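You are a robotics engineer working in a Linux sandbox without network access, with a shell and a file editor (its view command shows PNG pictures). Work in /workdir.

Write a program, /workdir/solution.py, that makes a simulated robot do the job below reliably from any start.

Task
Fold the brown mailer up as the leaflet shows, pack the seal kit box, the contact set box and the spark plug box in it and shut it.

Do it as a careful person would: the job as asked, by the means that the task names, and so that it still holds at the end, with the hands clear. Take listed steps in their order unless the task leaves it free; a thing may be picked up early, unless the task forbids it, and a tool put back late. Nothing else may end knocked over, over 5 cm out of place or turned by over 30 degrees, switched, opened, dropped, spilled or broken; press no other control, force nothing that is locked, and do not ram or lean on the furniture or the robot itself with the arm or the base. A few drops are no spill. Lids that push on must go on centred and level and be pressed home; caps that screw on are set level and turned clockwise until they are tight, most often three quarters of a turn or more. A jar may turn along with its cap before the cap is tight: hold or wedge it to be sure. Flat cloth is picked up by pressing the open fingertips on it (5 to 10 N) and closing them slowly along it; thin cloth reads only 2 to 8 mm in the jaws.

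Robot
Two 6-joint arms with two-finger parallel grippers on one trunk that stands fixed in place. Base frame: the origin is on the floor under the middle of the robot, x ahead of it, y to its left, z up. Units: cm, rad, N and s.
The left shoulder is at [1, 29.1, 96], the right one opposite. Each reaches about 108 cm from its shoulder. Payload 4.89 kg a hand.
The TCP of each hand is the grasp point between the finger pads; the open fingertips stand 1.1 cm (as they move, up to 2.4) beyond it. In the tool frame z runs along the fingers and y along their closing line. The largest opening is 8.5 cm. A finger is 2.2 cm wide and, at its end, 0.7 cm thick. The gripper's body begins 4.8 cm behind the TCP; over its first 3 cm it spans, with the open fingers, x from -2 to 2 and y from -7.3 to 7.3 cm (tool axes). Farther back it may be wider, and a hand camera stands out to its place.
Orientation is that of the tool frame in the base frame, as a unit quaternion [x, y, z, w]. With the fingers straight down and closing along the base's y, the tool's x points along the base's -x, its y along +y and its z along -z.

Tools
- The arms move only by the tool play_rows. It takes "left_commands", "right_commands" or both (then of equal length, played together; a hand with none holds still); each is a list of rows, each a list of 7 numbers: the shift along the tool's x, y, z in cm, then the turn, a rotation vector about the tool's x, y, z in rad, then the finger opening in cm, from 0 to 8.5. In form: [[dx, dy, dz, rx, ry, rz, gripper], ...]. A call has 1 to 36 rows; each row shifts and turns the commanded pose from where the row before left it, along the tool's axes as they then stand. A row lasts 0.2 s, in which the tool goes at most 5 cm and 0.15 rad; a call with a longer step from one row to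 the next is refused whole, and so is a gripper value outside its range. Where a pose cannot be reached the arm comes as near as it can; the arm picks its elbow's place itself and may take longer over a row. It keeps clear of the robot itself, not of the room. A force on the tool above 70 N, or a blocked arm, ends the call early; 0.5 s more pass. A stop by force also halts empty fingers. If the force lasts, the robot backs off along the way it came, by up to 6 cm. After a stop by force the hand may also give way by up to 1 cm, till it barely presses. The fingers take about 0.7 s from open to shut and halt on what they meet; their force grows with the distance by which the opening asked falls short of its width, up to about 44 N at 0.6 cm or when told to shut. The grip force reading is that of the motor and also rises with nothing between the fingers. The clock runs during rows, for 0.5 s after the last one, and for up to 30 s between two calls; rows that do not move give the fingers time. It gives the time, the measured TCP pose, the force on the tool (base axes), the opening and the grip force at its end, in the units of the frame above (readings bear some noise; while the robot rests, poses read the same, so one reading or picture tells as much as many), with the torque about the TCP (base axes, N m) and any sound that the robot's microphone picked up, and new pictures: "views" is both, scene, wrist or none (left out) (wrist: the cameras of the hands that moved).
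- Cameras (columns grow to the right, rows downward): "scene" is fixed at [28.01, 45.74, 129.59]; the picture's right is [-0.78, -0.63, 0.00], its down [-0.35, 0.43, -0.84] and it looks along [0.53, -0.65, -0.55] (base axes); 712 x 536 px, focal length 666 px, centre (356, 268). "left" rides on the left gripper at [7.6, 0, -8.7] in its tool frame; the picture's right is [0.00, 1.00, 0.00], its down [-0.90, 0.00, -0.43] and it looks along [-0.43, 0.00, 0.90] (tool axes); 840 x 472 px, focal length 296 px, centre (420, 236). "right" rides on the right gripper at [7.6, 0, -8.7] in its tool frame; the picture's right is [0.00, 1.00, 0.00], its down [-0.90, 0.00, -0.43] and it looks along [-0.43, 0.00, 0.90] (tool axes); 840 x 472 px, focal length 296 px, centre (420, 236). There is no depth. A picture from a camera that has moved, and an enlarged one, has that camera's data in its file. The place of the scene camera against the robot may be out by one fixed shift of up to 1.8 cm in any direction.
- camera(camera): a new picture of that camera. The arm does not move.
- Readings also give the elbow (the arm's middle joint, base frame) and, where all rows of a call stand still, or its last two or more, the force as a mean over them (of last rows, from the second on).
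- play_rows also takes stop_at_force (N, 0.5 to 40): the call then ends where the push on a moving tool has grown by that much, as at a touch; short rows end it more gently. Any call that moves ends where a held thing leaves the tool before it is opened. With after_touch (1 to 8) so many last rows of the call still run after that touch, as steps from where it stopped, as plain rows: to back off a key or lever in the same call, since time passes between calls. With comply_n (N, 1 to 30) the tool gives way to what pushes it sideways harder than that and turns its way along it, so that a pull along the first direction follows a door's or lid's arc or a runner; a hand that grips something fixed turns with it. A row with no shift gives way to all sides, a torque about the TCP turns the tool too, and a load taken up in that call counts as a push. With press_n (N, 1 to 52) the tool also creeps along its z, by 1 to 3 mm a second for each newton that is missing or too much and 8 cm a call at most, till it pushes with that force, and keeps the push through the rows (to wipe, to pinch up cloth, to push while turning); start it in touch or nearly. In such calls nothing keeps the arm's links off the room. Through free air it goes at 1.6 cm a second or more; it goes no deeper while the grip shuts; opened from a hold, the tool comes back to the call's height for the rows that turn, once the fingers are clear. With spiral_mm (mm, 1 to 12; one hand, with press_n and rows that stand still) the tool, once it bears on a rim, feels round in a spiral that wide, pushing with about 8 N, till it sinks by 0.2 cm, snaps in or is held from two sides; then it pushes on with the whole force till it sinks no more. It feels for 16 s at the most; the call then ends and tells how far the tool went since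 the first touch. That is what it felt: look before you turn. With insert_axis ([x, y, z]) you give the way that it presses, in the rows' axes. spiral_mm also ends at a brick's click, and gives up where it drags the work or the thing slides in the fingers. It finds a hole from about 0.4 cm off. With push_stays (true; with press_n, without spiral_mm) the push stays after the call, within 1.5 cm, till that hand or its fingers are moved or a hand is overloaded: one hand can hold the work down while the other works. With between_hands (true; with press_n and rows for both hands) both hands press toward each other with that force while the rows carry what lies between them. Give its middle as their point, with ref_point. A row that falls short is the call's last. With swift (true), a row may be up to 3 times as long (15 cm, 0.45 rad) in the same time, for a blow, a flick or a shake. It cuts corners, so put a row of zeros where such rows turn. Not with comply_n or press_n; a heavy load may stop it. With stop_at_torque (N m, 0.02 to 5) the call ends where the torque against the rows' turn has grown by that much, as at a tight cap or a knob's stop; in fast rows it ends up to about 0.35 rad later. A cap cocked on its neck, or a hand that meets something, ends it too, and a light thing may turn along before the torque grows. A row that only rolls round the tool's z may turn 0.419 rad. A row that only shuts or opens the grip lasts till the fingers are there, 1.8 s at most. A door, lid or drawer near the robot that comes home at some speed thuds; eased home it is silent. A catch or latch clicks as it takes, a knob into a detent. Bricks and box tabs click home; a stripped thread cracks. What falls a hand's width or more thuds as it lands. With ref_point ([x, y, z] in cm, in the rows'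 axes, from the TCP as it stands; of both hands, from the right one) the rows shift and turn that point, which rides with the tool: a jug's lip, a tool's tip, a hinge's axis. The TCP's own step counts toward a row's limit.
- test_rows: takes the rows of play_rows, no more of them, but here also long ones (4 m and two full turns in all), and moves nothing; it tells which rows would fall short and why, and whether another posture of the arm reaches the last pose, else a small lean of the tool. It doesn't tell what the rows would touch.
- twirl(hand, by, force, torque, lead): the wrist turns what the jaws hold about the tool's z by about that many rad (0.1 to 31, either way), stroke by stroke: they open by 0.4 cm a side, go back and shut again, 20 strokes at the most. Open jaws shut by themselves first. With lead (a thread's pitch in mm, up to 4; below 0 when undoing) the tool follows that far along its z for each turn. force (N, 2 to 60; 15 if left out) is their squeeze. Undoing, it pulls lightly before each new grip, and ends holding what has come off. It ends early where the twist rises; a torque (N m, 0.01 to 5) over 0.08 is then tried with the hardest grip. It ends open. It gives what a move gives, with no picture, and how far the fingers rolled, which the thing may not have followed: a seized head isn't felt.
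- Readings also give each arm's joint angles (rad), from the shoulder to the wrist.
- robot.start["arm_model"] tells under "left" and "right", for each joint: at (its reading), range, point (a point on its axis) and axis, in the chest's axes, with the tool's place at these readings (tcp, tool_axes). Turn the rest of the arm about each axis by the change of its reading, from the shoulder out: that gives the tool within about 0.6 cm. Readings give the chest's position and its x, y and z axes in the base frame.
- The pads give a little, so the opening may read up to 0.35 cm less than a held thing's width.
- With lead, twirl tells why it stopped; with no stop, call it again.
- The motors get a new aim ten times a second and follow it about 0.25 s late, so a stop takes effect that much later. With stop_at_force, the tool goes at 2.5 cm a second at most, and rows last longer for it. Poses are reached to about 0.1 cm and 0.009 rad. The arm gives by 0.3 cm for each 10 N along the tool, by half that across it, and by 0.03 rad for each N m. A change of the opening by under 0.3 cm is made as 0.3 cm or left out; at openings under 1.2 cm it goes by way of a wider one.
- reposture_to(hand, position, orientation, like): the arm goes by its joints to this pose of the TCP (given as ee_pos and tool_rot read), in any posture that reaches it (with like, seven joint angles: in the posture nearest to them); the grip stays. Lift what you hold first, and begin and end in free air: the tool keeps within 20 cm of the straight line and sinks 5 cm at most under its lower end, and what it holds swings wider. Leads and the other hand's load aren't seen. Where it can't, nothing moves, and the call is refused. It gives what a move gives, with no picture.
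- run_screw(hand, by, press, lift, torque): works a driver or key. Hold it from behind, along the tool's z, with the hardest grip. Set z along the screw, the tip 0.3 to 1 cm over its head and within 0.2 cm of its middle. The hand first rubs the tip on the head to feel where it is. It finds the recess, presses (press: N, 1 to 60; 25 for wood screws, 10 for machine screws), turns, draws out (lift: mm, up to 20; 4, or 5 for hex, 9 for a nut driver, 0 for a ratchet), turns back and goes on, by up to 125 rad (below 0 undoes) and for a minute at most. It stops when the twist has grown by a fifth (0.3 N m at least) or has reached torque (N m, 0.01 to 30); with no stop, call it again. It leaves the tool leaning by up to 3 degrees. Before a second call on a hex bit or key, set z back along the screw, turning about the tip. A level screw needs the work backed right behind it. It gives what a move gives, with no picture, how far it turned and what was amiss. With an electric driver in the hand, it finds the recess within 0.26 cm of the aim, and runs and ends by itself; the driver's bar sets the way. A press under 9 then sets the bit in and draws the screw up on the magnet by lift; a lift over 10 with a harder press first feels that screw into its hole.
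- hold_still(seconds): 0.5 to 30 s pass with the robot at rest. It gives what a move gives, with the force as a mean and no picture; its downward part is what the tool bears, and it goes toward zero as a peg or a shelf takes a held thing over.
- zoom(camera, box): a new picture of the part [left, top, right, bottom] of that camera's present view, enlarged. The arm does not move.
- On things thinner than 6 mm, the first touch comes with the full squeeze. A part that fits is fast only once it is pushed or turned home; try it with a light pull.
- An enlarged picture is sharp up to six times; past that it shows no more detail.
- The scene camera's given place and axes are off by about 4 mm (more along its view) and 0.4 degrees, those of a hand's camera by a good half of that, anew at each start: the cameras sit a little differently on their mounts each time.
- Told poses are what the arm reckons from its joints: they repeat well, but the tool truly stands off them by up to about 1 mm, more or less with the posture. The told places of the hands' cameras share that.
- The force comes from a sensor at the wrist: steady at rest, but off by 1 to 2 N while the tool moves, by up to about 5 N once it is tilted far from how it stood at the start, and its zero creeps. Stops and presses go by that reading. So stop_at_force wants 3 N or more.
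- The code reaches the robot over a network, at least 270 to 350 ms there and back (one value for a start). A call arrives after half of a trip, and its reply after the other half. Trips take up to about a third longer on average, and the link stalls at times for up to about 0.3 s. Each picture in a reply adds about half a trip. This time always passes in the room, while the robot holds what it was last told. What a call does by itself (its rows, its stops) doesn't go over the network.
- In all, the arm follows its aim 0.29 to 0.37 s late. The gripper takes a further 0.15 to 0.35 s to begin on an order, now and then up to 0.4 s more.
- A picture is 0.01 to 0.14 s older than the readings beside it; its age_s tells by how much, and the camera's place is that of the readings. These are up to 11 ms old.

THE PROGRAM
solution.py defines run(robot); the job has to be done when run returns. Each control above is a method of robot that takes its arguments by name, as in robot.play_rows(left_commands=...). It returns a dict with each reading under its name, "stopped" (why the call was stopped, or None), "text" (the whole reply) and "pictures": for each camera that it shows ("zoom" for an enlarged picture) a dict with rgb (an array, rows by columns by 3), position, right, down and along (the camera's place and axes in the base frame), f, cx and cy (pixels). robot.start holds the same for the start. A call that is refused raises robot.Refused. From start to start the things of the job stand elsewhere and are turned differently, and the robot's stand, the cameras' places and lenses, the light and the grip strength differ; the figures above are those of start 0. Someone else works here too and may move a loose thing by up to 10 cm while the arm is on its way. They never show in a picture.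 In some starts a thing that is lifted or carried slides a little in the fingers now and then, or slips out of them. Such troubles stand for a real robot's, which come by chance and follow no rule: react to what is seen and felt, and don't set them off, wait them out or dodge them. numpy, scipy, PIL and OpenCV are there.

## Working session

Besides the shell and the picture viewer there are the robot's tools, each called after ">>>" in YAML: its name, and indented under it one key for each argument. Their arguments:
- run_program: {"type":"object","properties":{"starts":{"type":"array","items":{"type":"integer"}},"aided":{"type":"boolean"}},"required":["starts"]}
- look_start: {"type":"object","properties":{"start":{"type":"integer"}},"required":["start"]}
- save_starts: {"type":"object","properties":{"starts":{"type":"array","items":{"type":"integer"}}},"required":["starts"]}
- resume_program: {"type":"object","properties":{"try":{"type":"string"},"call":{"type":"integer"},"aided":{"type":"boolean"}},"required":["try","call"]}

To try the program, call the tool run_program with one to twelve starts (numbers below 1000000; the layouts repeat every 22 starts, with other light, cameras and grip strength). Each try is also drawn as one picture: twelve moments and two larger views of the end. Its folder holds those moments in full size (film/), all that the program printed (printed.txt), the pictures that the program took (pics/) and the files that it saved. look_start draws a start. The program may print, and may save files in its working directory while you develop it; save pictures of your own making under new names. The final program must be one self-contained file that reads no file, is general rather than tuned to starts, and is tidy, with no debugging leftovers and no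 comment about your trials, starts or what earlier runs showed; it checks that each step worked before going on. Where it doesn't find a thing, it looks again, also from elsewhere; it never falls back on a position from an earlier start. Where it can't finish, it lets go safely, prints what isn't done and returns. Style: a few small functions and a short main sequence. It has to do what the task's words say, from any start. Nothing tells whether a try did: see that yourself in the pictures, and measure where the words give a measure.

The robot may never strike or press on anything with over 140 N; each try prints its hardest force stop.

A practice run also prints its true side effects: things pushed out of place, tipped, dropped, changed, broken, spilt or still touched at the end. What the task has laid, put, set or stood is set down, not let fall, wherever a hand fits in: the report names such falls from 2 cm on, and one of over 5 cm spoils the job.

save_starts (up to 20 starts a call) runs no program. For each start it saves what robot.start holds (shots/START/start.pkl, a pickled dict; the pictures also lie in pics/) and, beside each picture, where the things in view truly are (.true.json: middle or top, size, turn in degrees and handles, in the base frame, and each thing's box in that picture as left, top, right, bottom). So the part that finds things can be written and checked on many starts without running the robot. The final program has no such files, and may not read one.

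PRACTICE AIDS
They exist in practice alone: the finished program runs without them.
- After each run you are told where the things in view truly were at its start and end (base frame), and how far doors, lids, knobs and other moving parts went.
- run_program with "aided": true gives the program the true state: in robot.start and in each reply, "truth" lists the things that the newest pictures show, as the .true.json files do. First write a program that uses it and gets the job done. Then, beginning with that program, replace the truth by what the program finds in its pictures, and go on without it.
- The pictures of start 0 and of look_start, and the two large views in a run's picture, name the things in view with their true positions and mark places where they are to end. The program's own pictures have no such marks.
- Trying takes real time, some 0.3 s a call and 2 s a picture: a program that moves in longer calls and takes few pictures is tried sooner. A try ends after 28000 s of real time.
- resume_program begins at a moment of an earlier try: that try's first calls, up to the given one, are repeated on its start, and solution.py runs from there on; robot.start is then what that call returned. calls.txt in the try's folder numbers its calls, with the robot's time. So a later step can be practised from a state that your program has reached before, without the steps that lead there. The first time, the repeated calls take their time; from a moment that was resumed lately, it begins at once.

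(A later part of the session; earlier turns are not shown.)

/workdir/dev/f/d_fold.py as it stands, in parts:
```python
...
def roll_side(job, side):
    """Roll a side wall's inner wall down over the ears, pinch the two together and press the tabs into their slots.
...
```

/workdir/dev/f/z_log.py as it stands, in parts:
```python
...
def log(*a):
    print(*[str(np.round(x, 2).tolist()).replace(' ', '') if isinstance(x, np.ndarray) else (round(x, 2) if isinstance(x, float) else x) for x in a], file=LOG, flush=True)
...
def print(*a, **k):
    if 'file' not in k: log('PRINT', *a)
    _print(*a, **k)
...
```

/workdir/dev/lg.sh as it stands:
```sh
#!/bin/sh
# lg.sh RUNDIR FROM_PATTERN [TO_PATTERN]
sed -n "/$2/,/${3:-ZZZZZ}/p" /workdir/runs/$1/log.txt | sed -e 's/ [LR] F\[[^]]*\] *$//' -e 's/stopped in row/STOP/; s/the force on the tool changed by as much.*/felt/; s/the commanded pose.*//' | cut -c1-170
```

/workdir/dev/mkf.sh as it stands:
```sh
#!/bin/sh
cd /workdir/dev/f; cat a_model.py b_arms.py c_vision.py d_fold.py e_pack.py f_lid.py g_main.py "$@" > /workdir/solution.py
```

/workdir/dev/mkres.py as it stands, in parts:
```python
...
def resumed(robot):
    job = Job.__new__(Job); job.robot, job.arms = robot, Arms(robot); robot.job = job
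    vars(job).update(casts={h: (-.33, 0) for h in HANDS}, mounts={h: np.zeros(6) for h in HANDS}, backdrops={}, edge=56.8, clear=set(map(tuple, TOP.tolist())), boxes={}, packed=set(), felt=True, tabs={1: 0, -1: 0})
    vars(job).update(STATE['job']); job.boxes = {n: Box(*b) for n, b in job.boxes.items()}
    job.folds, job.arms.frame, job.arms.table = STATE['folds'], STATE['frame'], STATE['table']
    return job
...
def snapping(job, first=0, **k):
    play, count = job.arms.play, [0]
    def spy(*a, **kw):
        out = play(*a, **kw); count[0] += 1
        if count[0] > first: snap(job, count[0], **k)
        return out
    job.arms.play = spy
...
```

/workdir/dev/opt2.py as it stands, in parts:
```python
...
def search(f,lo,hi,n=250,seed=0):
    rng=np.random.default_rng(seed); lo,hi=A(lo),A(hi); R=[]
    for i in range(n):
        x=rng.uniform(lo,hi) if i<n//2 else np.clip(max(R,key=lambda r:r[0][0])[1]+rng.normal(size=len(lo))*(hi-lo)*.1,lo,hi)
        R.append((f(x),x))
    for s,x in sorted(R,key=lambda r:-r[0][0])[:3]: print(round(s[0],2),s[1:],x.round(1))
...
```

```bash
cd /workdir; echo == 123; dev/lg.sh 040_start123 "pick:6" | grep -v -E "fold_|start_walls|lift_edge|roll_side|raise_side|straighten|crease_flaps|shut_lid|err |_park2|slide_blank|calibrate" | cut -c1-150 | head -120
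```

```text
== 123
17 pick:6 t35 L F[0,0,0] R [25.6,-27.1,10.6] F[-1,3,1] g8.19/0 
    BOX contact set box [99.93,-4.67,113.53]  true [99.7,-4.9,74.9,113.0]
19 pick:14 t38 L F[0,0,0] R [25.8,-27.2,5.0] F[-1,2,1] g8.19/0 
20 pick:15 t40 L F[0,0,0] R [25.8,-27.1,1.5] F[-1,2,1] g8.19/0 
21 pick:16 t42 L F[0,0,0] R [26.1,-27.2,0.9] F[-1,2,1] g5.77/6 
22 pick:19 t43 L F[0,0,0] R [26.1,-27.2,4.4] F[-1,2,0] g5.77/6 
23 put_aside:5 t46 L F[0,0,0] R [-2.5,-35.9,4.5] F[-1,2,1] g5.77/6 
24 set_down:3 t48 L F[0,0,0] R [-2.5,-35.9,2.6] F[-1,2,0] g5.77/6 
25 set_down:5 t50 L F[0,0,0] R [-2.4,-35.9,1.1] F[-1,2,1] g5.77/6 STOP 7 (right hand): felt
26 set_down:7 t52 L F[0,0,0] R [-2.7,-35.8,1.5] F[-1,2,1] g7.44/0 
27 set_down:8 t53 L F[0,0,0] R [-2.7,-35.8,4.7] F[-1,2,1] g7.44/0 
    SEE True [64.51,8.4,26.02] amiss 0.0054  (0s)
    SEE True [62.36,3.83,0.99] amiss 0.0039  (0s)
    SEE True [62.36,3.82,1.04] amiss 0.0040  (0s)
    SEE True [62.35,3.93,1.04] amiss 0.0011  (0s)
    SEE True [62.25,3.98,0.99] amiss 0.0015 front=42 back=37 (1s)
    SEE True [62.22,3.98,1.03] amiss 0.0011 front=42 back=80 lid=-17 backE=-35 backER=-35 (1s)
    SEE True [62.26,3.99,1.0] amiss 0.0014 front=84 back=81 lid=-17 frontE=-35 backE=-35 frontER=-35 backER=-35 (1s)
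    SEE True [62.32,3.95,0.41] amiss 0.0012 front=80 back=80 lid=-17 frontE=90 backE=90 frontER=-34 backER=-34 (1s)
    SEE True [62.35,3.99,0.74] amiss 0.0010 front=73 back=65 lid=-18 frontE=90 backE=90 frontER=89 backER=85 (1s)
    SEE True [62.39,3.97,1.37] amiss 0.0021 front=89 back=89 lid=-17 frontE=90 backE=90 outer=89 top=90 inner=90 frontER=89 backER=84 (1s)
    SEE True [62.52,3.67,1.17] amiss 0.0015 front=88 back=92 lid=-18 frontE=90 backE=90 outer=89 top=90 inner=90 frontER=89 backER=87 outerR=91 topR=9
170 pick:6 t417 L F[0,-1,0] R [24.9,-27.2,10.1] F[0,0,1] g6.92/0 
    BOX seal kit box [88.16,-22.89,40.64]  true [88.2,-22.9,74.9,41.0]
172 pick:14 t420 L F[0,0,0] R [24.9,-27.2,4.6] F[0,0,1] g6.92/0 
173 pick:15 t422 L F[0,-1,0] R [25.0,-27.2,1.1] F[1,0,1] g6.92/0 
174 pick:16 t424 L F[0,-1,0] R [25.0,-27.2,0.6] F[1,0,1] g4.47/5 
175 pick:19 t425 L F[0,0,0] R [25.0,-27.2,4.1] F[0,0,0] g4.47/4 
176 carry_in:6 t430 L F[1,0,0] R [0.3,-16.9,7.9] F[0,0,0] g4.47/5 
177 carry_in:9 t433 L [-2.9,21.9,25.0] F[1,-1,0] R [0.3,-2.6,8.0] F[1,0,0] g4.47/5 
180 set_down:3 t436 L F[0,-1,0] R [0.3,-2.6,2.5] F[0,0,1] g4.47/5 
181 set_down:5 t439 L F[0,-1,0] R [0.3,-2.6,0.8] F[0,0,1] g4.47/5 STOP 7 (right hand): felt
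182 set_down:7 t440 L F[0,-1,0] R [0.3,-2.6,1.0] F[0,0,1] g5.12/0 
183 set_down:8 t442 L F[0,0,0] R [0.3,-2.6,4.2] F[1,0,0] g5.12/0 
184 pack:13 t446 L F[0,0,0] R [0.3,-1.1,1.5] F[0,0,0] 
185 pack:15 t448 L F[1,0,0] R [-0.9,0.0,15.0] F[0,0,0] g6.01/0 
    SEE True [62.41,3.63,1.09] amiss 0.0126 front=88 back=92 lid=-18 frontE=90 backE=90 outer=89 top=90 inner=90 frontER=89 backER=87 outerR=90 topR=9
    BOX seal kit box [63.3,-2.02,0.81]  true [63.2,-1.9,75.2,0.0]
    SEE True [62.5,3.69,1.19] amiss 0.0016 front=88 back=92 lid=-18 frontE=90 backE=90 outer=89 top=90 inner=90 frontER=89 backER=88 outerR=90 topR=91
191 pick:6 t462 L F[1,0,0] R [14.8,-29.1,10.0] F[1,0,0] g6.45/0 
    BOX contact set box [77.79,-25.03,89.64]  true [77.8,-25.1,74.9,90.0]
193 pick:6 t467 L F[0,0,0] R [14.5,-29.2,10.1] F[1,0,0] g6.45/0 
    BOX contact set box [77.78,-25.04,90.7]  true [77.8,-25.1,74.9,90.0]
195 pick:14 t469 L F[0,-1,1] R [14.5,-29.2,4.6] F[0,0,1] g6.45/0 
196 pick:15 t472 L F[0,0,0] R [14.5,-29.2,1.1] F[0,0,1] g6.45/0 
197 pick:16 t474 L F[0,0,0] R [14.5,-29.2,0.7] F[0,0,1] g3.95/5 
198 pick:19 t475 L F[0,-1,0] R [14.5,-29.2,4.1] F[1,0,0] g3.95/5 
199 carry_in:6 t480 L F[0,0,0] R [0.2,-21.1,4.1] F[0,-1,0] g3.69/0 STOP 22 (right hand): the held thing left the tool; 
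PRINT pack the boxes: STOP 22 (right hand): the held thing left the tool; 
200 let_go:10 t482 L [-2.6,22.0,25.0] F[0,0,0] R [0.2,-21.0,4.3] F[1,0,1] g5.20/0 
201 let_go:15 t484 L [-2.6,22.0,25.0] F[0,-1,0] R [0.2,-20.9,23.9] F[0,0,0] g5.20/0 
    SEE True [62.49,3.69,1.26] amiss 0.0016 front=88 back=92 lid=-18 frontE=90 backE=90 outer=89 top=89 inner=90 frontER=89 backER=88 outerR=90 topR=9
205 pick:6 t491 L F[0,0,0] R [6.2,-23.0,10.0] F[1,0,0] g6.45/0 
    BOX contact set box [69.09,-19.31,0.94]  true [69.1,-19.4,74.9,1.0]
207 pick:14 t493 L F[0,0,0] R [6.1,-23.1,4.5] F[1,0,1] g6.45/0 
208 pick:15 t496 L F[0,0,0] R [6.2,-23.1,0.9] F[1,0,1] g6.45/0 
209 pick:16 t498 L F[0,0,0] R [6.2,-23.2,0.5] F[1,0,2] g4.00/4 
210 pick:19 t499 L F[0,0,0] R [6.1,-23.2,4.0] F[1,0,0] g4.00/4 
211 carry_in:6 t503 L F[0,0,0] R [0.5,-15.3,7.8] F[1,0,0] g4.00/4 
212 carry_in:9 t505 L [-3.0,22.0,25.0] F[0,0,1] R [0.4,2.6,7.7] F[0,-1,0] g4.00/5 
215 set_down:3 t508 L F[0,0,1] R [0.4,2.7,2.3] F[1,0,1] g4.00/4 
216 set_down:5 t510 L F[0,0,0] R [0.5,2.6,0.8] F[0,0,0] g3.95/6 STOP 7 (right hand): felt
217 set_down:7 t512 L F[0,0,0] R [0.4,2.6,0.9] F[1,0,1] g4.63/0 
218 set_down:8 t514 L F[0,0,0] R [0.4,2.6,4.1] F[1,0,1] g4.63/0 
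219 pack:13 t518 L F[0,0,1] R [0.4,1.7,1.4] F[1,0,0] 
220 pack:15 t520 L F[0,-1,1] R [-1.1,0.1,14.9] F[1,0,0] g6.03/0 
    SEE True [62.41,3.61,1.09] amiss 0.0103 front=88 back=92 lid=-18 frontE=90 backE=90 outer=89 top=89 inner=90 frontER=89 backER=88 outerR=90 topR=9
    BOX contact set box [62.8,9.53,181.12]  true [62.8,9.3,75.2,2.0]
    BOX seal kit box [63.54,-2.0,2.33]  true [63.2,-1.9,75.2,0.0]
    SEE True [62.51,3.71,1.25] amiss 0.0018 front=88 back=92 lid=-18 frontE=90 backE=90 outer=89 top=88 inner=90 frontER=89 backER=88 outerR=90 topR=9
226 pick:6 t534 L [25.7,36.4,9.7] F[1,0,0] g4.84/0
    BOX spark plug box [87.15,40.83,61.48]  true [87.2,40.7,75.1,62.0]
228 pick:14 t536 L [25.5,36.3,4.3] F[0,-1,1] g4.84/0
229 pick:15 t539 L [25.5,36.3,0.7] F[0,0,1] g4.84/0
230 pick:16 t540 L [25.5,36.3,0.4] F[0,0,0] g2.39/5
231 pick:19 t542 L [25.5,36.4,4.0] F[0,-1,-1] g2.39/5
232 carry_in:6 t543 L [25.5,36.3,3.9] F[0,0,0] g2.08/0 R F[1,0,0] STOP 4 (left hand): the held thing left the tool; 
PRINT pack the boxes: STOP 4 (left hand): the held thing left the tool; 
233 let_go:10 t545 L [25.5,36.3,4.1] F[0,0,0] g3.59/0 R [-3.6,-21.9,25.1] F[1,0,0] 
234 let_go:15 t547 L [25.6,36.3,23.7] F[0,0,0] g3.56/0 R [-3.6,-21.9,25.1] F[1,0,1] 
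    SEE True [62.5,3.68,1.24] amiss 0.0019 front=88 back=92 lid=-18 frontE=90 backE=90 outer=89 top=88 inner=90 frontER=89 backER=88 outerR=90 topR=90
238 pick:6 t557 L [25.6,36.6,9.9] F[0,-1,1] g4.84/0
    BOX spark plug box [87.27,40.81,59.66]  true [87.3,40.7,75.1,60.0]
240 pick:14 t560 L [25.5,36.6,4.3] F[0,-1,0] g4.84/0
241 pick:15 t562 L [25.5,36.6,0.9] F[0,-1,0] g4.84/0
242 pick:16 t564 L [25.5,36.6,0.6] F[0,-1,1] g2.39/5
243 pick:19 t566 L [25.5,36.6,4.2] F[0,-1,0] g2.39/5
244 carry_in:6 t570 L [15.8,26.4,4.1] F[0,0,0] g2.08/0 R F[1,0,1] STOP 16 (left hand): the held thing left the tool; 
PRINT pack the boxes: STOP 16 (left hand): the held thing left the tool; 
245 let_go:10 t572 L [15.8,26.4,4.3] F[0,0,0] g3.56/0 R [-3.5,-21.9,24.9] F[1,0,1] 
246 let_go:15 t574 L [15.6,26.4,23.7] F[0,0,0] g3.56/0 R [-3.5,-21.9,24.9] F[1,0,1] 
    SEE True [62.5,3.66,1.16] amiss 0.0018 front=88 back=92 lid=-18 frontE=90 backE=90 outer=88 top=87 inner=90 frontER=89 backER=88 outerR=90 topR=89
250 pick:6 t582 L [21.7,32.5,10.1] F[0,-1,0] g4.76/0
    BOX spark plug box [83.11,36.43,181.24]  true [83.0,36.3,75.1,1.0]
252 pick:14 t584 L [21.5,32.4,4.6] F[0,0,1] g4.76/0
253 pick:15 t586 L [21.5,32.4,1.1] F[0,-1,1] g4.76/0
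254 pick:16 t588 L [21.5,32.4,0.8] F[0,-1,1] g2.39/4
255 pick:19 t590 L [21.5,32.4,4.3] F[0,0,-1] g2.39/4
256 carry_in:6 t594 L [0.6,16.2,7.9] F[0,0,-1] g2.39/4
257 carry_in:9 t596 L [0.6,0.3,7.8] F[0,0,0] g2.39/5 R [-3.0,-22.0,25.0] F[1,0,0] 
260 set_down:3 t600 L [0.6,0.3,2.5] F[0,0,0] g2.39/5
261 set_down:5 t602 L [0.6,0.3,1.1] F[0,-1,0] g2.39/6 R F[1,0,0] STOP 7 (left hand): felt
262 set_down:7 t604 L [0.6,0.3,1.2] F[0,0,0] g3.04/0
263 set_down:8 t605 L [0.6,0.3,4.4] F[0,0,0] g3.04/0
264 pack:15 t607 L [-1.1,-0.0,15.0] F[0,-1,0] g6.03/0
    SEE True [62.46,3.88,0.9] amiss 0.0006 front=90 back=91 lid=-19 frontE=90 backE=90 outer=91 top=87 inner=90 frontER=89 backER=88 outerR=89 topR=89
    BOX spark plug box [63.22,4.17,1.29]  true [62.8,4.0,75.4,1.0]
    BOX contact set box [63.34,9.63,180.37]  true [62.8,9.3,75.2,2.0]
    BOX seal kit box [63.51,-1.89,1.41]  true [63.2,-1.9,75.2,0.0]
    SEE True [62.48,3.67,1.16] amiss 0.0021 front=88 back=92 lid=-18 frontE=90 backE=90 outer=89 top=86 inner=90 frontER=89 backER=88 outerR=90 topR=9
    SEE True [62.85,3.55,1.48] amiss 0.0008 front=88 back=91 lid=-20 tuck=56 frontE=90 backE=90 wing=61 outer=89 top=86 inner=90 frontER=89 backER=88 
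    SEE True [62.85,3.49,0.59] amiss 0.0008 front=90 back=92 lid=90 tuck=90 frontE=90 backE=90 wing=89 outer=89 top=87 inner=90 frontER=89 backER=89 w
PRINT The mailer is folded, packed and shut.
```

```bash
cd /workdir; echo == 124; grep -n -B8 -A22 "PRINT move" runs/040_start124/log.txt | cut -c1-170; echo == 127; grep -B14 -A20 "PRINT roll" runs/040_start127/log.txt | cut -c1-170
```

```text
== 124
26-27 set_down:8 t55 L F[-1,0,1] R [-1.5,-41.0,4.4] F[0,-1,-1] g6.12/0 
27-28 _park2:0 t58 L [0.2,22.2,25.0] F[-1,-1,0] R [-6.2,-21.4,25.1] F[0,-1,0] 
28-    SEE True [78.34,17.42,8.47] amiss 0.0044  (0s)
29-    err [-0.06,0.22,0.47] 
30-31 pick:6 t62 L [12.7,17.4,9.8] F[-1,0,1] g4.84/0 R F[1,0,0] 
31-    BOX spark plug box [87.93,35.68,151.93]  true [87.9,35.5,75.1,152.0]
32-33 pick:14 t65 L [12.2,16.7,4.3] F[0,0,1] g4.84/0 R F[1,0,0] 
33-34 pick:15 t67 L [12.2,16.7,2.2] F[-1,0,1] g4.84/0 R F[0,0,0] stopped in row 2 (left hand): the force on the tool changed by as much as was asked; the commanded pose n
34:PRINT move the spark plug box out of the way: a finger met the spark plug box
35-35 let_go:10 t69 L [12.1,16.7,2.4] F[-1,0,1] g6.32/0 R [-6.2,-21.4,25.1] F[1,0,0] 
36-36 let_go:15 t72 L [12.2,16.7,24.1] F[0,0,0] g6.32/0 R [-6.2,-21.4,25.1] F[0,0,0] 
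37-37 _park2:0 t74 L [0.2,22.2,24.9] F[-1,0,0] R [-6.2,-21.4,25.1] F[0,-1,0] 
38-    SEE True [78.34,17.42,8.48] amiss 0.0041  (0s)
39-    err [-0.06,0.22,0.48] 
40-40 slide_blank:16 t80 L [7.7,17.1,4.9] F[0,-1,1] R [-7.7,-17.2,5.1] F[1,0,0] 
41-43 slide_blank:18 t84 L [6.5,16.0,0.0] F[1,2,2] R [-6.5,-16.1,0.1] F[-1,-1,0] 
42-44 slide_blank:19 t90 L [-6.2,3.5,0.0] F[-2,4,5] R [-23.8,-26.5,0.1] F[-1,-5,0] 
43-45 slide_blank:20 t92 L [-5.2,4.1,10.0] F[-1,-1,-1] R [-24.6,-27.0,10.1] F[1,0,-1] 
44-46 _park2:0 t95 L [-3.1,22.0,24.9] F[-1,-1,0] R [-3.1,-22.1,25.1] F[1,0,0] 
45-    SEE True [65.87,4.07,2.4] amiss 0.0027  (0s)
46-    err [-0.03,0.17,0.4] 
47-49 _park2:0 t99 L [-2.1,22.2,25.1] F[-1,-1,0] R [-3.9,-21.9,25.0] F[0,0,0] 
48-    SEE True [65.88,4.09,2.4] amiss 0.0028  (0s)
49-    err [-0.02,0.19,0.4] 
50-52 calibrate:4 t104 L [4.0,25.0,25.1] F[-1,-1,0] R [4.0,-25.0,25.1] F[1,0,0] 
51-55 calibrate:4 t109 L [12.0,21.0,25.1] F[-1,0,0] R [12.1,-21.0,25.0] F[0,-1,0] 
52-58 calibrate:6 t115 L [-3.0,22.0,25.0] F[-1,0,0] R [-3.0,-22.0,25.1] F[1,-1,0] 
53-59 _park2:0 t119 L [-2.0,22.2,25.1] F[-1,-1,1] R [-3.9,-21.9,25.0] F[0,0,0] 
54-    SEE True [65.86,3.85,2.38] amiss 0.0010  (0s)
55-    err [-0.04,-0.05,0.38] 
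56-62 start_walls:22 t125 L [-13.4,2.0,8.1] F[-1,1,0] R [10.2,1.8,5.5] F[1,-1,1] 
== 127
165 lift_edge:9 t404 L F[-4,0,27] R [0.2,-23.0,0.0] F[-4,-14,4] 
166 lift_edge:10 t407 L F[-4,0,27] R [0.1,-21.3,4.3] F[-2,-11,9] 
167 lift_edge:11 t409 L F[-4,-1,28] R [0.1,-24.0,0.1] F[0,0,1] 
168 lift_edge:12 t413 L F[-4,0,28] R [0.2,-21.0,1.0] F[0,1,-1] 
169 raise_side:12 t415 L F[-4,-1,27] R [0.1,-16.0,5.8] F[1,0,-1] 
170 raise_side:13 t420 L F[-4,0,28] R [0.1,-7.1,6.8] F[1,-2,3] 
171 raise_side:16 t422 L F[-4,0,28] R [0.1,-9.0,14.1] F[0,0,0] 
172 roll_side:18 t425 L F[-4,2,28] R [-0.4,-20.3,5.6] F[0,1,0] g4.12/0 
173 roll_side:19 t430 L F[-4,1,28] R [-0.3,-8.2,4.0] F[1,0,4] g4.48/1 
174 roll_side:20 t433 L F[-2,0,5] R [-0.1,-8.7,3.7] F[-2,4,5] g3.96/2 stopped in row 6 (right hand): the held thing left the tool; the commanded pose is now the measured 
175 roll_side:20 t435 L [0.1,3.4,0.8] F[-1,1,31] R [-0.5,-9.1,4.2] F[4,14,18] g4.08/8 
176 roll_side:21 t442 L F[0,1,30] R [-0.8,-9.0,4.5] F[-6,12,25] g2.72/25 
177 roll_side:22 t443 L F[-2,1,32] R [-0.7,-9.2,3.7] F[-2,8,9] g1.88/34 
178 roll_side:25 t445 L F[-2,1,32] R [-0.7,-9.3,3.7] F[-2,7,-5] g1.84/33 
PRINT roll the right wall in till its tabs click: the side wall is not between the jaws
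179 let_go:10 t448 L [0.1,3.3,0.8] F[-2,0,32] R [-0.8,-9.2,3.9] F[0,1,0] g3.40/1 
180 let_go:15 t450 L [-0.3,6.7,23.9] F[0,-1,1] R [-6.1,-9.6,24.1] F[0,1,-2] g3.40/0 
181 _park2:0 t454 L [-3.7,21.9,25.0] F[0,0,-1] R [-2.5,-22.2,24.9] F[0,1,0] 
    SEE True [60.53,4.25,-6.07] amiss 0.0022 front=88 back=90 lid=-18 frontE=90 backE=92 outer=89 top=91 inner=90 frontER=90 backER=90 outerR=51 topR=66 innerR=31 (1s)
    err [0.13,0.05,-0.07] inner_r:40(true) top_r:58(true) wing:7(true)
184 roll_side:12 t460 L [0.1,4.0,10.2] F[0,-1,2] R [-8.0,-20.0,14.0] F[0,0,1] 
187 roll_side:13 t464 L [0.2,3.2,0.8] F[-5,-1,28] R F[0,0,1] 
188 roll_side:18 t467 L F[-5,0,28] R [-0.6,-20.4,5.7] F[0,2,0] g4.08/0 
189 roll_side:19 t472 L F[-5,-1,28] R [-0.6,-8.4,3.8] F[-1,-1,2] g4.12/1 
190 roll_side:20 t475 L F[-4,-1,28] R [-0.6,-9.6,3.3] F[-1,2,-1] g3.56/0 
191 roll_side:21 t478 L F[-5,-2,28] R [-0.6,-9.2,3.3] F[1,11,-2] g1.93/6 
192 roll_side:22 t479 L F[-5,-1,28] R [-0.6,-9.5,3.4] F[0,2,1] g0.92/33 
193 roll_side:27 t484 L [3.3,-9.5,6.5] F[-3,1,34] R F[1,0,3] g0.92/34 
194 roll_side:30 t486 L F[-2,2,29] R [-0.6,-9.5,3.3] F[0,0,-1] g2.64/0  heard: click, click
195 roll_side:31 t488 L F[-1,2,29] R [-5.6,-9.6,9.7] F[0,0,-1] g2.64/0 
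196 roll_side:32 t490 L [2.2,-0.0,11.7] F[0,0,2] R [-8.0,-24.1,16.0] F[0,0,0] 
197 _park2:0 t493 L [-5.3,21.5,25.2] F[0,0,0] R [-0.6,-22.3,25.0] F[0,0,0] 
    SEE True [60.61,4.2,-6.04] amiss 0.0022 front=89 back=91 lid=-19 frontE=90 backE=92 outer=89 top=90 inner=90 frontER=90 backER=90 outerR=90 topR=90 innerR=90 (1s)
    err [0.21,-0.0,-0.04] wing:7(true)
200 pick:6 t499 L F[0,0,-1] R [15.0,-36.9,10.1] F[0,0,0] g6.92/0 
```

```bash
cd /workdir; grep -E "BOX spark" runs/040_start124/log.txt; cat dev/mkres.py dev/f/z_state.py dev/f/z_res.py | cut -c1-260; grep -n -E "^1[4-6][0-9] " runs/040_start127/log.txt | cut -c1-150; grep -n "roll_side:\(19\|20\|21\|22\|25\) " runs/04*/log.txt runs/039*/log.txt | grep -v "R F\[" | sed -e 's/.*start//; s/log.txt:[0-9]*:[0-9]* roll_side//; s/ t[0-9]* L.* R / /; s/stopped in row/STOP/' | cut -c1-62 | paste - - - - | column -t -s$'\t' | head -0
```

```text
    BOX spark plug box [87.93,35.68,151.93]  true [87.9,35.5,75.1,152.0]
    BOX spark plug box [86.88,40.67,-29.07]  true [86.9,40.5,75.1,151.0]
    BOX spark plug box [66.36,4.42,3.06]  true [66.2,4.2,75.4,-177.0]
"""mkres.py RUN CALL -> f/z_state.py : the job's state at the first picture after this call"""
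import sys,glob,pickle,numpy as np
run,call=sys.argv[1],int(sys.argv[2])
fs=sorted(glob.glob(f'/workdir/runs/{run}/p[0-9]*.pkl'))
P=pickle.load(open([f for f in fs if int(f[-7:-4])>call][0],'rb'))
S=dict(frame=P['frame'],folds=P['folds'],table=P['table'],job=P.get('job',{}))
open('/workdir/dev/f/z_state.py','w').write('''

STATE = pickle.loads(%r)
def resumed(robot):
    job = Job.__new__(Job); job.robot, job.arms = robot, Arms(robot); robot.job = job
    vars(job).update(casts={h: (-.33, 0) for h in HANDS}, mounts={h: np.zeros(6) for h in HANDS}, backdrops={}, edge=56.8, clear=set(map(tuple, TOP.tolist())), boxes={}, packed=set(), felt=True, tabs={1: 0, -1: 0})
    vars(job).update(STATE['job']); job.boxes = {n: Box(*b) for n, b in job.boxes.items()}
    job.folds, job.arms.frame, job.arms.table = STATE['folds'], STATE['frame'], STATE['table']
    return job
SHOTS = []
def snap(job, tag='', names=None, spot=(0, 0, 3), half=60):
    r = job.robot; r.fresh = set()
    if not hasattr(snap, 'cam'): snap.cam = r.r.camera(camera='scene')['pictures']['scene']
    C = snap.cam; d = vec(*to_room(job.arms.frame, spot[:2]), 74 + spot[2]) - C['position']
    x, y = (C[c] + C['f'] * (d @ C[k]) / (d @ C['along']) for c, k in (('cx', 'right'), ('cy', 'down')))
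    P = r.zoom(camera='scene', box=[int(v) for v in (x - half, y - half, x + half, y + half)])['pictures']['zoom']; f, folds = r.state()
    log('  ', tag, f, ' '.join('%%s=%%.0f' %% (k, a) for k, a in folds.items() if k in [TN.get(n) for n in r.fresh] and (not names or k in names)))
    SHOTS.append(cv2.putText(cv2.resize(P['rgb'][..., ::-1].copy(), (320, 320)), str(tag), (5, 25), 0, .8, (0, 255, 255), 2))
    S = SHOTS + [SHOTS[0] * 0] * (-len(SHOTS) %% 5)
    cv2.imwrite('snaps.png', np.vstack([np.hstack(S[i:i + 5]) for i in range(0, len(S), 5)]))
def snapping(job, first=0, **k):
    play, count = job.arms.play, [0]
    def spy(*a, **kw):
        out = play(*a, **kw); count[0] += 1
        if count[0] > first: snap(job, count[0], **k)
        return out
    job.arms.play = spy
''' % pickle.dumps(S))
print(P['where'],P['n'],S['frame'],S['table'])


STATE = pickle.loads(b"\x80\x04\x95\xa5\x02\x00\x00\x00\x00\x00\x00}\x94(\x8c\x05frame\x94\x8c\x16numpy._core.multiarray\x94\x8c\x0c_reconstruct\x94\x93\x94\x8c\x05numpy\x94\x8c\x07ndarray\x94\x93\x94K\x00\x85\x94C\x01b\x94\x87\x94R\x94(K\x01K\x03\x85\x94h\x05
def resumed(robot):
    job = Job.__new__(Job); job.robot, job.arms = robot, Arms(robot); robot.job = job
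    vars(job).update(casts={h: (-.33, 0) for h in HANDS}, mounts={h: np.zeros(6) for h in HANDS}, backdrops={}, edge=56.8, clear=set(map(tuple, TOP.tolist())), boxes={}, packed=set(), felt=True, tabs={1: 0, -1: 0})
    vars(job).update(STATE['job']); job.boxes = {n: Box(*b) for n, b in job.boxes.items()}
    job.folds, job.arms.frame, job.arms.table = STATE['folds'], STATE['frame'], STATE['table']
    return job
SHOTS = []
def snap(job, tag='', names=None, spot=(0, 0, 3), half=60):
    r = job.robot; r.fresh = set()
    if not hasattr(snap, 'cam'): snap.cam = r.r.camera(camera='scene')['pictures']['scene']
    C = snap.cam; d = vec(*to_room(job.arms.frame, spot[:2]), 74 + spot[2]) - C['position']
    x, y = (C[c] + C['f'] * (d @ C[k]) / (d @ C['along']) for c, k in (('cx', 'right'), ('cy', 'down')))
    P = r.zoom(camera='scene', box=[int(v) for v in (x - half, y - half, x + half, y + half)])['pictures']['zoom']; f, folds = r.state()
    log('  ', tag, f, ' '.join('%s=%.0f' % (k, a) for k, a in folds.items() if k in [TN.get(n) for n in r.fresh] and (not names or k in names)))
    SHOTS.append(cv2.putText(cv2.resize(P['rgb'][..., ::-1].copy(), (320, 320)), str(tag), (5, 25), 0, .8, (0, 255, 255), 2))
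    S = SHOTS + [SHOTS[0] * 0] * (-len(SHOTS) % 5)
    cv2.imwrite('snaps.png', np.vstack([np.hstack(S[i:i + 5]) for i in range(0, len(S), 5)]))
def snapping(job, first=0, **k):
    play, count = job.arms.play, [0]
    def spy(*a, **kw):
        out = play(*a, **kw); count[0] += 1
        if count[0] > first: snap(job, count[0], **k)
        return out
    job.arms.play = spy


def _run(robot):
    job = resumed(robot); job.in_place = lambda: True
    snapping(job, 2, names=('outer', 'top', 'inner', 'front', 'back'), spot=(0, 9, 3))
    roll_side(job, 1)
121:140 lift_edge:9 t337 L [-0.0,22.9,0.1] F[-1,5,5] R F[-3,-1,24] 
122:141 lift_edge:10 t340 L [-0.0,21.4,4.2] F[-3,8,5] R F[-3,-1,23] 
123:142 lift_edge:11 t343 L [-0.0,24.1,0.2] F[0,0,0] R F[-4,-1,24] 
124:143 lift_edge:12 t347 L [-0.0,21.1,1.1] F[0,0,3] R F[-3,-1,24] 
125:144 raise_side:12 t350 L [-0.0,16.0,5.8] F[0,1,3] R F[-3,-1,24] 
126:145 raise_side:13 t354 L [0.1,7.3,6.8] F[0,2,3] R F[-3,-1,23] 
127:146 raise_side:16 t356 L [-0.0,9.0,14.1] F[0,-1,0] R F[-3,-1,24] 
128:147 roll_side:18 t358 L [-0.5,20.5,5.7] F[0,0,3] g4.08/0 R F[-3,-2,24] 
129:148 roll_side:19 t365 L [-0.4,8.3,4.2] F[-1,-1,6] g4.44/4 R F[-2,-1,23] 
130:149 roll_side:20 t367 L [-0.4,8.8,3.8] F[0,-3,3] g3.92/2 R F[-1,1,2] stopped in row 6 (left hand): the held thing left the tool; the commanded pos
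131:150 roll_side:20 t369 L [-0.5,9.6,3.4] F[-1,-3,3] g3.64/1 R [0.1,-3.3,0.7] F[-1,-1,26] 
132:151 roll_side:21 t372 L [-0.5,9.4,3.3] F[-1,-11,2] g1.96/4 R F[-1,-1,26] 
133:152 roll_side:22 t374 L [-0.5,9.4,3.4] F[1,-9,3] g0.92/34 R F[-1,-1,26] 
134:153 roll_side:27 t378 L F[1,-1,4] g0.92/34 R [3.1,9.5,6.3] F[-1,-1,31] 
135:154 roll_side:30 t380 L [-0.5,9.7,3.4] F[0,-2,2] g2.60/0 R F[0,-1,28]  heard: click, click
136:155 roll_side:31 t382 L [-5.5,9.7,9.8] F[0,-2,3] g2.64/0 R F[0,0,28] 
137:156 roll_side:32 t384 L [-7.9,24.2,16.0] F[0,-1,0] R [2.0,-0.0,11.4] F[1,1,0] 
138:157 _park2:0 t386 L [-3.5,22.1,25.0] F[0,-1,-1] R [-2.5,-22.1,24.9] F[0,0,0] 
141:160 roll_side:12 t393 L [0.0,4.1,10.2] F[0,0,2] R [-7.9,-19.9,13.9] F[0,0,1] 
142:163 roll_side:13 t397 L [-0.0,3.4,0.8] F[-4,-1,27] R F[0,0,1] 
143:164 lift_edge:8 t401 L F[-4,-1,28] R [0.1,-24.0,0.0] F[-1,0,3] 
144:165 lift_edge:9 t404 L F[-4,0,27] R [0.2,-23.0,0.0] F[-4,-14,4] 
145:166 lift_edge:10 t407 L F[-4,0,27] R [0.1,-21.3,4.3] F[-2,-11,9] 
146:167 lift_edge:11 t409 L F[-4,-1,28] R [0.1,-24.0,0.1] F[0,0,1] 
147:168 lift_edge:12 t413 L F[-4,0,28] R [0.2,-21.0,1.0] F[0,1,-1] 
148:169 raise_side:12 t415 L F[-4,-1,27] R [0.1,-16.0,5.8] F[1,0,-1] bash: column: command not found
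```

```bash
cd /workdir; python3 - <<'E'
import glob,re
for f in sorted(glob.glob('runs/039*/log.txt')+glob.glob('runs/040*/log.txt')):
    cur=[];hand=None
    for l in open(f):
        m=re.match(r'\d+ roll_side:(\d+) t\d+ (.*)',l)
        if not m: continue
        k=int(m[1]); L,R=re.match(r'L (.*?) R (.*)',m[2]).groups()
        if k==18: hand='L' if 'g4' in L else 'R'; cur=[]
        if k in (19,20,21,22,25):
            s=(L if hand=='L' else R); stop='*' if 'stopped' in l else ''
            p=re.search(r'\[(.*?)\] F\[(.*?)\] g([\d.]+)/(\d+)',s)
            if p and not stop: 
                u,v,z=map(float,p[1].split(',')); F=p[2].split(',')
                cur.append('%d:v%.1f z%.1f F%s,%s g%s/%s'%(k,abs(v),z,F[1],F[2],p[3],p[4]))
        if k==32 or k==25 and float(p[3])>1.2: print(f.split('/')[1][4:].replace('start',''),hand,' | '.join(c.ljust(27) for c in cur))
E
```

```text
0 L 19:v8.2 z4.3 F1,8 g4.32/4   | 20:v9.5 z3.4 F-2,2 g3.65/1  | 21:v9.4 z3.3 F-3,0 g1.79/2  | 22:v9.4 z3.3 F-4,1 g0.91/44
0 R 19:v8.3 z4.0 F0,2 g4.16/0   | 20:v9.4 z3.5 F2,0 g3.68/1   | 21:v9.0 z3.4 F10,1 g2.03/12 | 22:v9.1 z3.4 F8,0 g1.89/35  | 25:v9.5 z3.9 F-3,-9 g0.96/37
10 L 19:v8.3 z4.0 F0,3 g4.11/1   | 20:v9.4 z3.5 F-2,2 g3.69/0  | 21:v9.2 z3.4 F-7,1 g2.01/4  | 22:v9.4 z3.5 F-4,4 g0.93/22
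10 R 19:v8.4 z3.9 F0,2 g4.17/1   | 20:v9.5 z3.3 F3,-1 g3.72/1  | 21:v9.1 z3.3 F12,-2 g2.07/6 | 22:v9.3 z3.4 F6,1 g1.65/21  | 25:v9.6 z3.7 F3,-10 g0.96/22
11 L 19:v8.4 z4.0 F-1,3 g4.17/1  | 20:v9.5 z3.4 F-2,0 g3.69/1  | 21:v9.4 z3.3 F-4,-1 g1.83/1 | 22:v9.6 z3.3 F-2,-1 g0.93/40
11 R 19:v8.3 z3.9 F0,2 g4.11/0   | 20:v9.4 z3.5 F3,1 g3.69/1   | 21:v9.0 z3.4 F12,0 g2.01/6  | 22:v9.5 z3.6 F1,6 g0.96/21 
12 L 19:v8.2 z4.2 F0,5 g4.44/2   | 20:v9.7 z3.4 F-1,-1 g3.60/1 | 21:v9.4 z3.2 F-6,-3 g1.96/3 | 22:v9.4 z3.3 F-7,-1 g0.92/28
12 R 19:v8.4 z3.9 F0,1 g4.08/0   | 20:v9.5 z3.4 F1,0 g3.64/2   | 21:v9.1 z3.3 F10,-1 g2.08/11 | 22:v9.2 z3.3 F7,0 g1.88/22  | 25:v9.6 z3.8 F0,-9 g0.92/28
15 L 19:v8.2 z4.1 F0,5 g4.47/4   | 20:v9.6 z3.1 F-4,0 g3.68/2  | 21:v9.6 z3.0 F-5,-1 g1.83/2 | 22:v9.5 z3.1 F-8,0 g0.93/35
15 R 19:v8.3 z4.2 F0,4 g4.35/1   | 20:v9.4 z3.6 F2,2 g3.68/1   | 21:v9.1 z3.4 F13,1 g2.03/7  | 22:v9.1 z3.4 F11,0 g1.91/28 | 25:v9.5 z3.9 F1,-8 g0.93/36
6 L 19:v8.1 z4.2 F0,5 g4.44/1   | 20:v9.5 z3.3 F-2,3 g3.64/0  | 21:v9.4 z3.3 F-3,1 g1.84/2  | 22:v9.5 z3.3 F0,2 g0.92/25 
6 R 19:v8.3 z4.0 F-1,4 g4.52/1  | 20:v9.0 z4.2 F13,19 g4.24/8 | 21:v8.9 z4.4 F10,17 g2.24/8 | 22:v9.0 z3.8 F9,12 g1.88/25 | 25:v9.1 z3.9 F11,-2 g1.84/25
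6 R 19:v8.4 z3.8 F1,2 g4.16/0   | 20:v9.6 z3.3 F2,0 g3.60/1   | 21:v9.1 z3.3 F13,-1 g2.00/6 | 22:v9.3 z3.4 F6,4 g1.00/25 
8 L 19:v8.3 z4.0 F-1,3 g4.08/1  | 20:v9.5 z3.4 F-2,1 g3.60/1  | 21:v9.4 z3.3 F-3,-2 g1.89/2 | 22:v9.5 z3.4 F-3,-1 g0.93/37
8 R 19:v8.4 z3.9 F1,2 g4.08/1   | 20:v9.6 z3.3 F0,1 g3.63/1   | 21:v9.0 z3.4 F12,-1 g2.01/9 | 22:v9.4 z3.6 F3,5 g1.35/26  | 25:v9.5 z3.6 F1,-8 g0.93/35
9 L 19:v8.2 z4.1 F0,4 g4.51/1   | 20:v9.5 z3.4 F-4,1 g3.63/1  | 21:v9.4 z3.4 F-5,-2 g1.89/2 | 22:v9.5 z3.4 F-2,-1 g0.92/20
9 R 19:v8.4 z3.9 F0,2 g4.16/1   | 20:v9.4 z3.5 F1,1 g3.72/1   | 21:v9.0 z3.4 F12,-2 g2.16/7 | 22:v9.1 z3.4 F11,1 g1.91/19 | 25:v9.5 z3.7 F3,-8 g0.97/20
111 L 19:v8.3 z4.1 F-1,4 g4.41/1  | 20:v9.4 z3.4 F-3,1 g3.63/1  | 21:v9.5 z3.2 F-4,-1 g1.83/1 | 22:v9.4 z3.3 F-5,0 g0.94/28
111 R 19:v8.3 z3.9 F0,1 g4.17/0   | 20:v9.5 z3.4 F1,1 g3.67/1   | 21:v9.1 z3.4 F12,-2 g2.07/7 | 22:v9.2 z3.4 F8,-2 g1.91/22 | 25:v9.6 z3.9 F-2,-11 g0.94/28
113 L 19:v8.2 z4.2 F-1,5 g4.39/2  | 20:v9.5 z3.2 F-3,2 g3.60/1  | 21:v9.5 z3.1 F-5,1 g1.89/2  | 22:v9.5 z3.1 F-2,2 g0.92/36
113 R 19:v8.3 z3.9 F0,1 g4.12/0   | 20:v9.4 z3.4 F2,-2 g3.64/1  | 21:v9.0 z3.3 F16,-4 g2.04/10 | 22:v9.1 z3.4 F10,-2 g1.79/24 | 25:v9.5 z3.8 F2,-13 g0.96/29
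115 L 19:v8.4 z4.1 F-1,5 g4.29/1  | 20:v9.6 z3.4 F-1,0 g3.63/1  | 21:v9.5 z3.3 F-3,-2 g1.81/1 | 22:v9.4 z3.3 F-6,-1 g0.93/37
115 R 19:v8.4 z3.8 F0,3 g4.11/1   | 20:v9.5 z3.3 F3,2 g3.63/1   | 21:v9.1 z3.2 F12,1 g2.07/11 | 22:v9.6 z3.4 F3,5 g0.93/28 
123 L 19:v8.2 z3.9 F0,3 g4.16/1   | 20:v9.3 z3.3 F-2,0 g3.72/1  | 21:v9.3 z3.2 F-3,0 g1.85/1  | 22:v9.4 z3.2 F0,-3 g0.91/24
123 R 19:v8.5 z4.0 F1,3 g4.11/1   | 20:v9.5 z3.4 F3,3 g3.64/1   | 21:v9.1 z3.4 F17,0 g2.16/7  | 22:v9.2 z3.5 F14,4 g1.72/19 | 25:v9.5 z3.7 F7,-5 g0.96/24
124 L 19:v8.2 z4.1 F0,5 g4.39/3   | 20:v9.6 z3.2 F-1,0 g3.60/1  | 21:v9.4 z3.2 F-5,-1 g1.96/4 | 22:v9.5 z3.3 F-4,1 g0.92/32
124 R 19:v8.3 z4.1 F0,3 g4.24/1   | 20:v9.5 z3.5 F2,0 g3.68/1   | 21:v9.1 z3.4 F12,-1 g2.04/8 | 22:v9.2 z3.4 F8,1 g1.79/29  | 25:v9.5 z3.8 F1,-11 g0.92/26
126 L 19:v8.3 z4.0 F0,4 g4.15/1   | 20:v9.4 z3.4 F-2,2 g3.67/1  | 21:v9.4 z3.4 F-3,0 g1.84/2  | 22:v9.5 z3.4 F2,0 g0.92/43 
126 R 19:v8.4 z4.0 F0,2 g4.15/0   | 20:v9.6 z3.5 F4,1 g3.67/1   | 21:v9.1 z3.5 F14,1 g2.04/13 | 22:v9.6 z3.8 F0,6 g0.92/29 
127 L 19:v8.3 z4.2 F-1,6 g4.44/4  | 20:v9.6 z3.4 F-3,3 g3.64/1  | 21:v9.4 z3.3 F-11,2 g1.96/4 | 22:v9.4 z3.4 F-9,3 g0.92/34
127 R 19:v8.2 z4.0 F0,4 g4.48/1   | 20:v9.1 z4.2 F14,18 g4.08/8 | 21:v9.0 z4.5 F12,25 g2.72/25 | 22:v9.2 z3.7 F8,9 g1.88/34  | 25:v9.3 z3.7 F7,-5 g1.84/33
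127 R 19:v8.4 z3.8 F-1,2 g4.12/1  | 20:v9.6 z3.3 F2,-1 g3.56/0  | 21:v9.2 z3.3 F11,-2 g1.93/6 | 22:v9.5 z3.4 F2,1 g0.92/33 
128 L 19:v8.4 z4.0 F0,2 g4.16/1   | 20:v9.6 z3.4 F1,0 g3.68/1   | 21:v9.5 z3.2 F0,-2 g1.89/2  | 22:v9.6 z3.3 F4,-2 g0.92/26
128 R 19:v8.3 z4.0 F0,1 g4.07/0   | 20:v9.4 z3.5 F1,-2 g3.63/1  | 21:v9.0 z3.4 F12,-5 g2.07/6 | 22:v9.2 z3.6 F7,0 g1.63/25  | 25:v9.5 z3.9 F1,-13 g0.92/26
129 L 19:v8.3 z4.3 F-1,5 g4.24/2  | 20:v9.4 z3.5 F-5,0 g3.67/2  | 21:v9.4 z3.4 F-5,-1 g1.85/2 | 22:v9.3 z3.5 F-11,-1 g0.92/36
129 R 19:v8.5 z3.9 F0,2 g4.07/0   | 20:v9.6 z3.5 F-1,1 g3.59/1  | 21:v9.2 z3.4 F10,0 g2.08/9  | 22:v9.4 z3.4 F6,1 g1.81/24  | 25:v9.6 z3.9 F-2,-10 g0.97/28
130 L 19:v8.3 z4.1 F0,7 g4.45/5   | 20:v9.6 z3.2 F-1,2 g3.68/0  | 21:v9.4 z3.2 F-7,0 g1.92/4  | 22:v9.6 z3.3 F-5,0 g0.91/35
130 R 19:v8.4 z4.0 F1,3 g4.16/1   | 20:v9.5 z3.5 F2,2 g3.68/2   | 21:v9.0 z3.5 F14,2 g2.03/8  | 22:v9.3 z3.6 F6,7 g1.52/35  | 25:v9.5 z3.7 F5,-8 g0.96/35
131 L 19:v8.2 z4.1 F-1,4 g4.67/1  | 20:v9.5 z3.3 F0,3 g3.65/0   | 21:v9.2 z3.2 F-5,-1 g1.97/4 | 22:v9.4 z3.3 F1,5 g0.93/22 
131 R 19:v8.4 z3.9 F0,1 g4.09/1   | 20:v9.5 z3.4 F2,0 g3.65/1   | 21:v9.1 z3.3 F15,-2 g2.15/7 | 22:v9.2 z3.4 F9,-1 g1.80/22 | 25:v9.6 z3.7 F4,-10 g0.96/22
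```

```bash
cd /workdir/dev; python3 mkres.py 040_start127 159; cat > f/z_res.py <<'E'


def _run(robot):
    job = resumed(robot)
    snapping(job, 8, names=('outer_r', 'top_r', 'inner_r', 'front', 'back', 'front_ear_r', 'back_ear_r'), spot=(0, -8, 3), half=45)
    try: roll_side(job, -1)
    except Trouble as t: log(t)
E
./mkf.sh z_log.py z_state.py z_res.py; sed -n '155,162p' ../runs/040_start127/calls.txt | cut -c1-120
```

```text
_in_place2:1 161 [61.73795645  4.41246131 -1.38066332] {'left': np.float64(74.13000000000001), 'right': np.float64(74.0)}
155 381.7 s play_rows
156 383.7 s play_rows
157 385.9 s play_rows
158 386.2 s camera
159 386.7 s camera
160 393.0 s play_rows
161 393.3 s camera
162 393.9 s camera
```

>>> resume_program:
  try: "040_start127"
  call: 157
  aided: true

```text
start 127: the program ran to its end; ended at 453 s after 35 calls; force stops 0; side effects: none; picture: runs/041_start127/film.png
truly, at the start (base frame, cm): brown mailer middle [61.1, 11.3, 74.1], turned -119.0 degrees; seal kit box middle [61.7, -11.6, 74.9], turned 96.0 degrees; brown mailer inside top [61.5, 11.1, 74.3], turned -119.0 degrees; contact set box middle [69.9, -23.1, 74.9], turned -51.0 degrees; spark plug box middle [72.5, 36.8, 75.1], turned -58.0 degrees; brown mailer left front ear middle [59.5, 25.8, 74.1], turned to -0.0 degrees (shut 90.0, open 0.0); brown mailer front wall middle [53.6, 15.4, 74.1], turned to 0.0 degrees (shut 90.0, open 0.0); brown mailer left outer wall middle [67.2, 22.5, 74.1], turned to -0.0 degrees (shut 90.0, open 0.0); brown mailer left wall top middle [68.8, 25.3, 74.1], turned to 0.0 degrees (shut 90.0, open 0.0); brown mailer left inner wall middle [70.3, 28.1, 74.1], turned to 0.0 degrees (shut 90.0, open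 0.0); brown mailer right inner wall middle [51.9, -5.6, 74.1], turned to 0.0 degrees (shut 90.0, open 0.0); brown mailer right wall top middle [53.5, -2.8, 74.1], turned to 0.0 degrees (shut 90.0, open 0.0); brown mailer right back ear middle [62.8, -3.3, 74.1], turned to 0.0 degrees (shut 90.0, open 0.0); brown mailer right outer wall middle [55.0, 0.1, 74.1], turned to -0.0 degrees (shut 90.0, open 0.0); brown mailer right front ear middle [48.0, 4.8, 74.1], turned to -0.0 degrees (shut 90.0, open 0.0); brown mailer left back ear middle [74.2, 17.8, 74.1], turned to 0.0 degrees (shut 90.0, open 0.0)
truly, at the end (base frame, cm): brown mailer middle [61.6, 4.2, 74.2], turned -92.0 degrees; seal kit box middle [71.7, -34.0, 74.9], turned 0.0 degrees; brown mailer inside top [62.0, 4.2, 74.3], turned -92.0 degrees; contact set box middle [80.7, -28.0, 74.9], turned 0.0 degrees; brown mailer lid middle [69.0, 4.0, 85.2], turned to -15.9 degrees (shut 90.0, open 0.0); brown mailer tuck flap middle [71.4, 3.9, 92.9], turned to 0.0 degrees (shut 90.0, open 0.0); brown mailer left lid wing middle [69.1, 14.8, 85.4], turned to 7.4 degrees (shut 90.0, open 0.0); brown mailer back wall middle [67.4, 4.0, 77.1], turned to 88.9 degrees (shut 90.0, open 0.0); brown mailer left wall top middle [61.9, 13.7, 79.9], turned to 93.5 degrees (shut 90.0, open 0.0); brown mailer front wall middle [55.9, 4.4, 77.0], turned to 89.0 degrees (shut 90.0, open 0.0); brown mailer left inner wall middle [61.9, 13.3, 77.1], turned to 85.8 degrees (shut 90.0, open 0.0); brown mailer left back ear middle [65.1, 13.6, 77.0], turned to 89.5 degrees (shut 90.0, open 0.0); brown mailer right lid wing middle [68.8, -6.8, 85.3], turned to -1.1 degrees (shut 90.0, open 0.0); brown mailer right wall top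 middle [61.4, -5.3, 79.9], turned to 95.1 degrees (shut 90.0, open 0.0); brown mailer left outer wall middle [61.9, 14.0, 77.1], turned to 89.5 degrees (shut 90.0, open 0.0); brown mailer left front ear middle [58.7, 13.8, 77.0], turned to 89.5 degrees (shut 90.0, open 0.0)
truly, parts that move: brown mailer left front ear turns from 90 (shut) to 0 (open) degrees: -0 at the start, -71.3 to 172 on the way, 89.5 at the end; brown mailer front wall turns from 90 (shut) to 0 (open) degrees: 0 at the start, 0 to 160 on the way, 89 at the end; brown mailer left outer wall turns from 90 (shut) to 0 (open) degrees: -0 at the start, -0 to 90.6 on the way, 89.5 at the end; brown mailer left wall top turns from 90 (shut) to 0 (open) degrees: 0 at the start, 0 to 95.2 on the way, 93.5 at the end; brown mailer left inner wall turns from 90 (shut) to 0 (open) degrees: 0 at the start, 0 to 110.3 on the way, 85.8 at the end; brown mailer right inner wall turns from 90 (shut) to 0 (open) degrees: 0 at the start, 0 to 107.5 on the way, 85.2 at the end; brown mailer right wall top turns from 90 (shut) to 0 (open) degrees: 0 at the start, -0.1 to 99.4 on the way, 95.1 at the end; brown mailer right back ear turns from 90 (shut) to 0 (open) degrees: 0 at the start, -72.1 to 165.2 on the way, 89.5 at the end
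```

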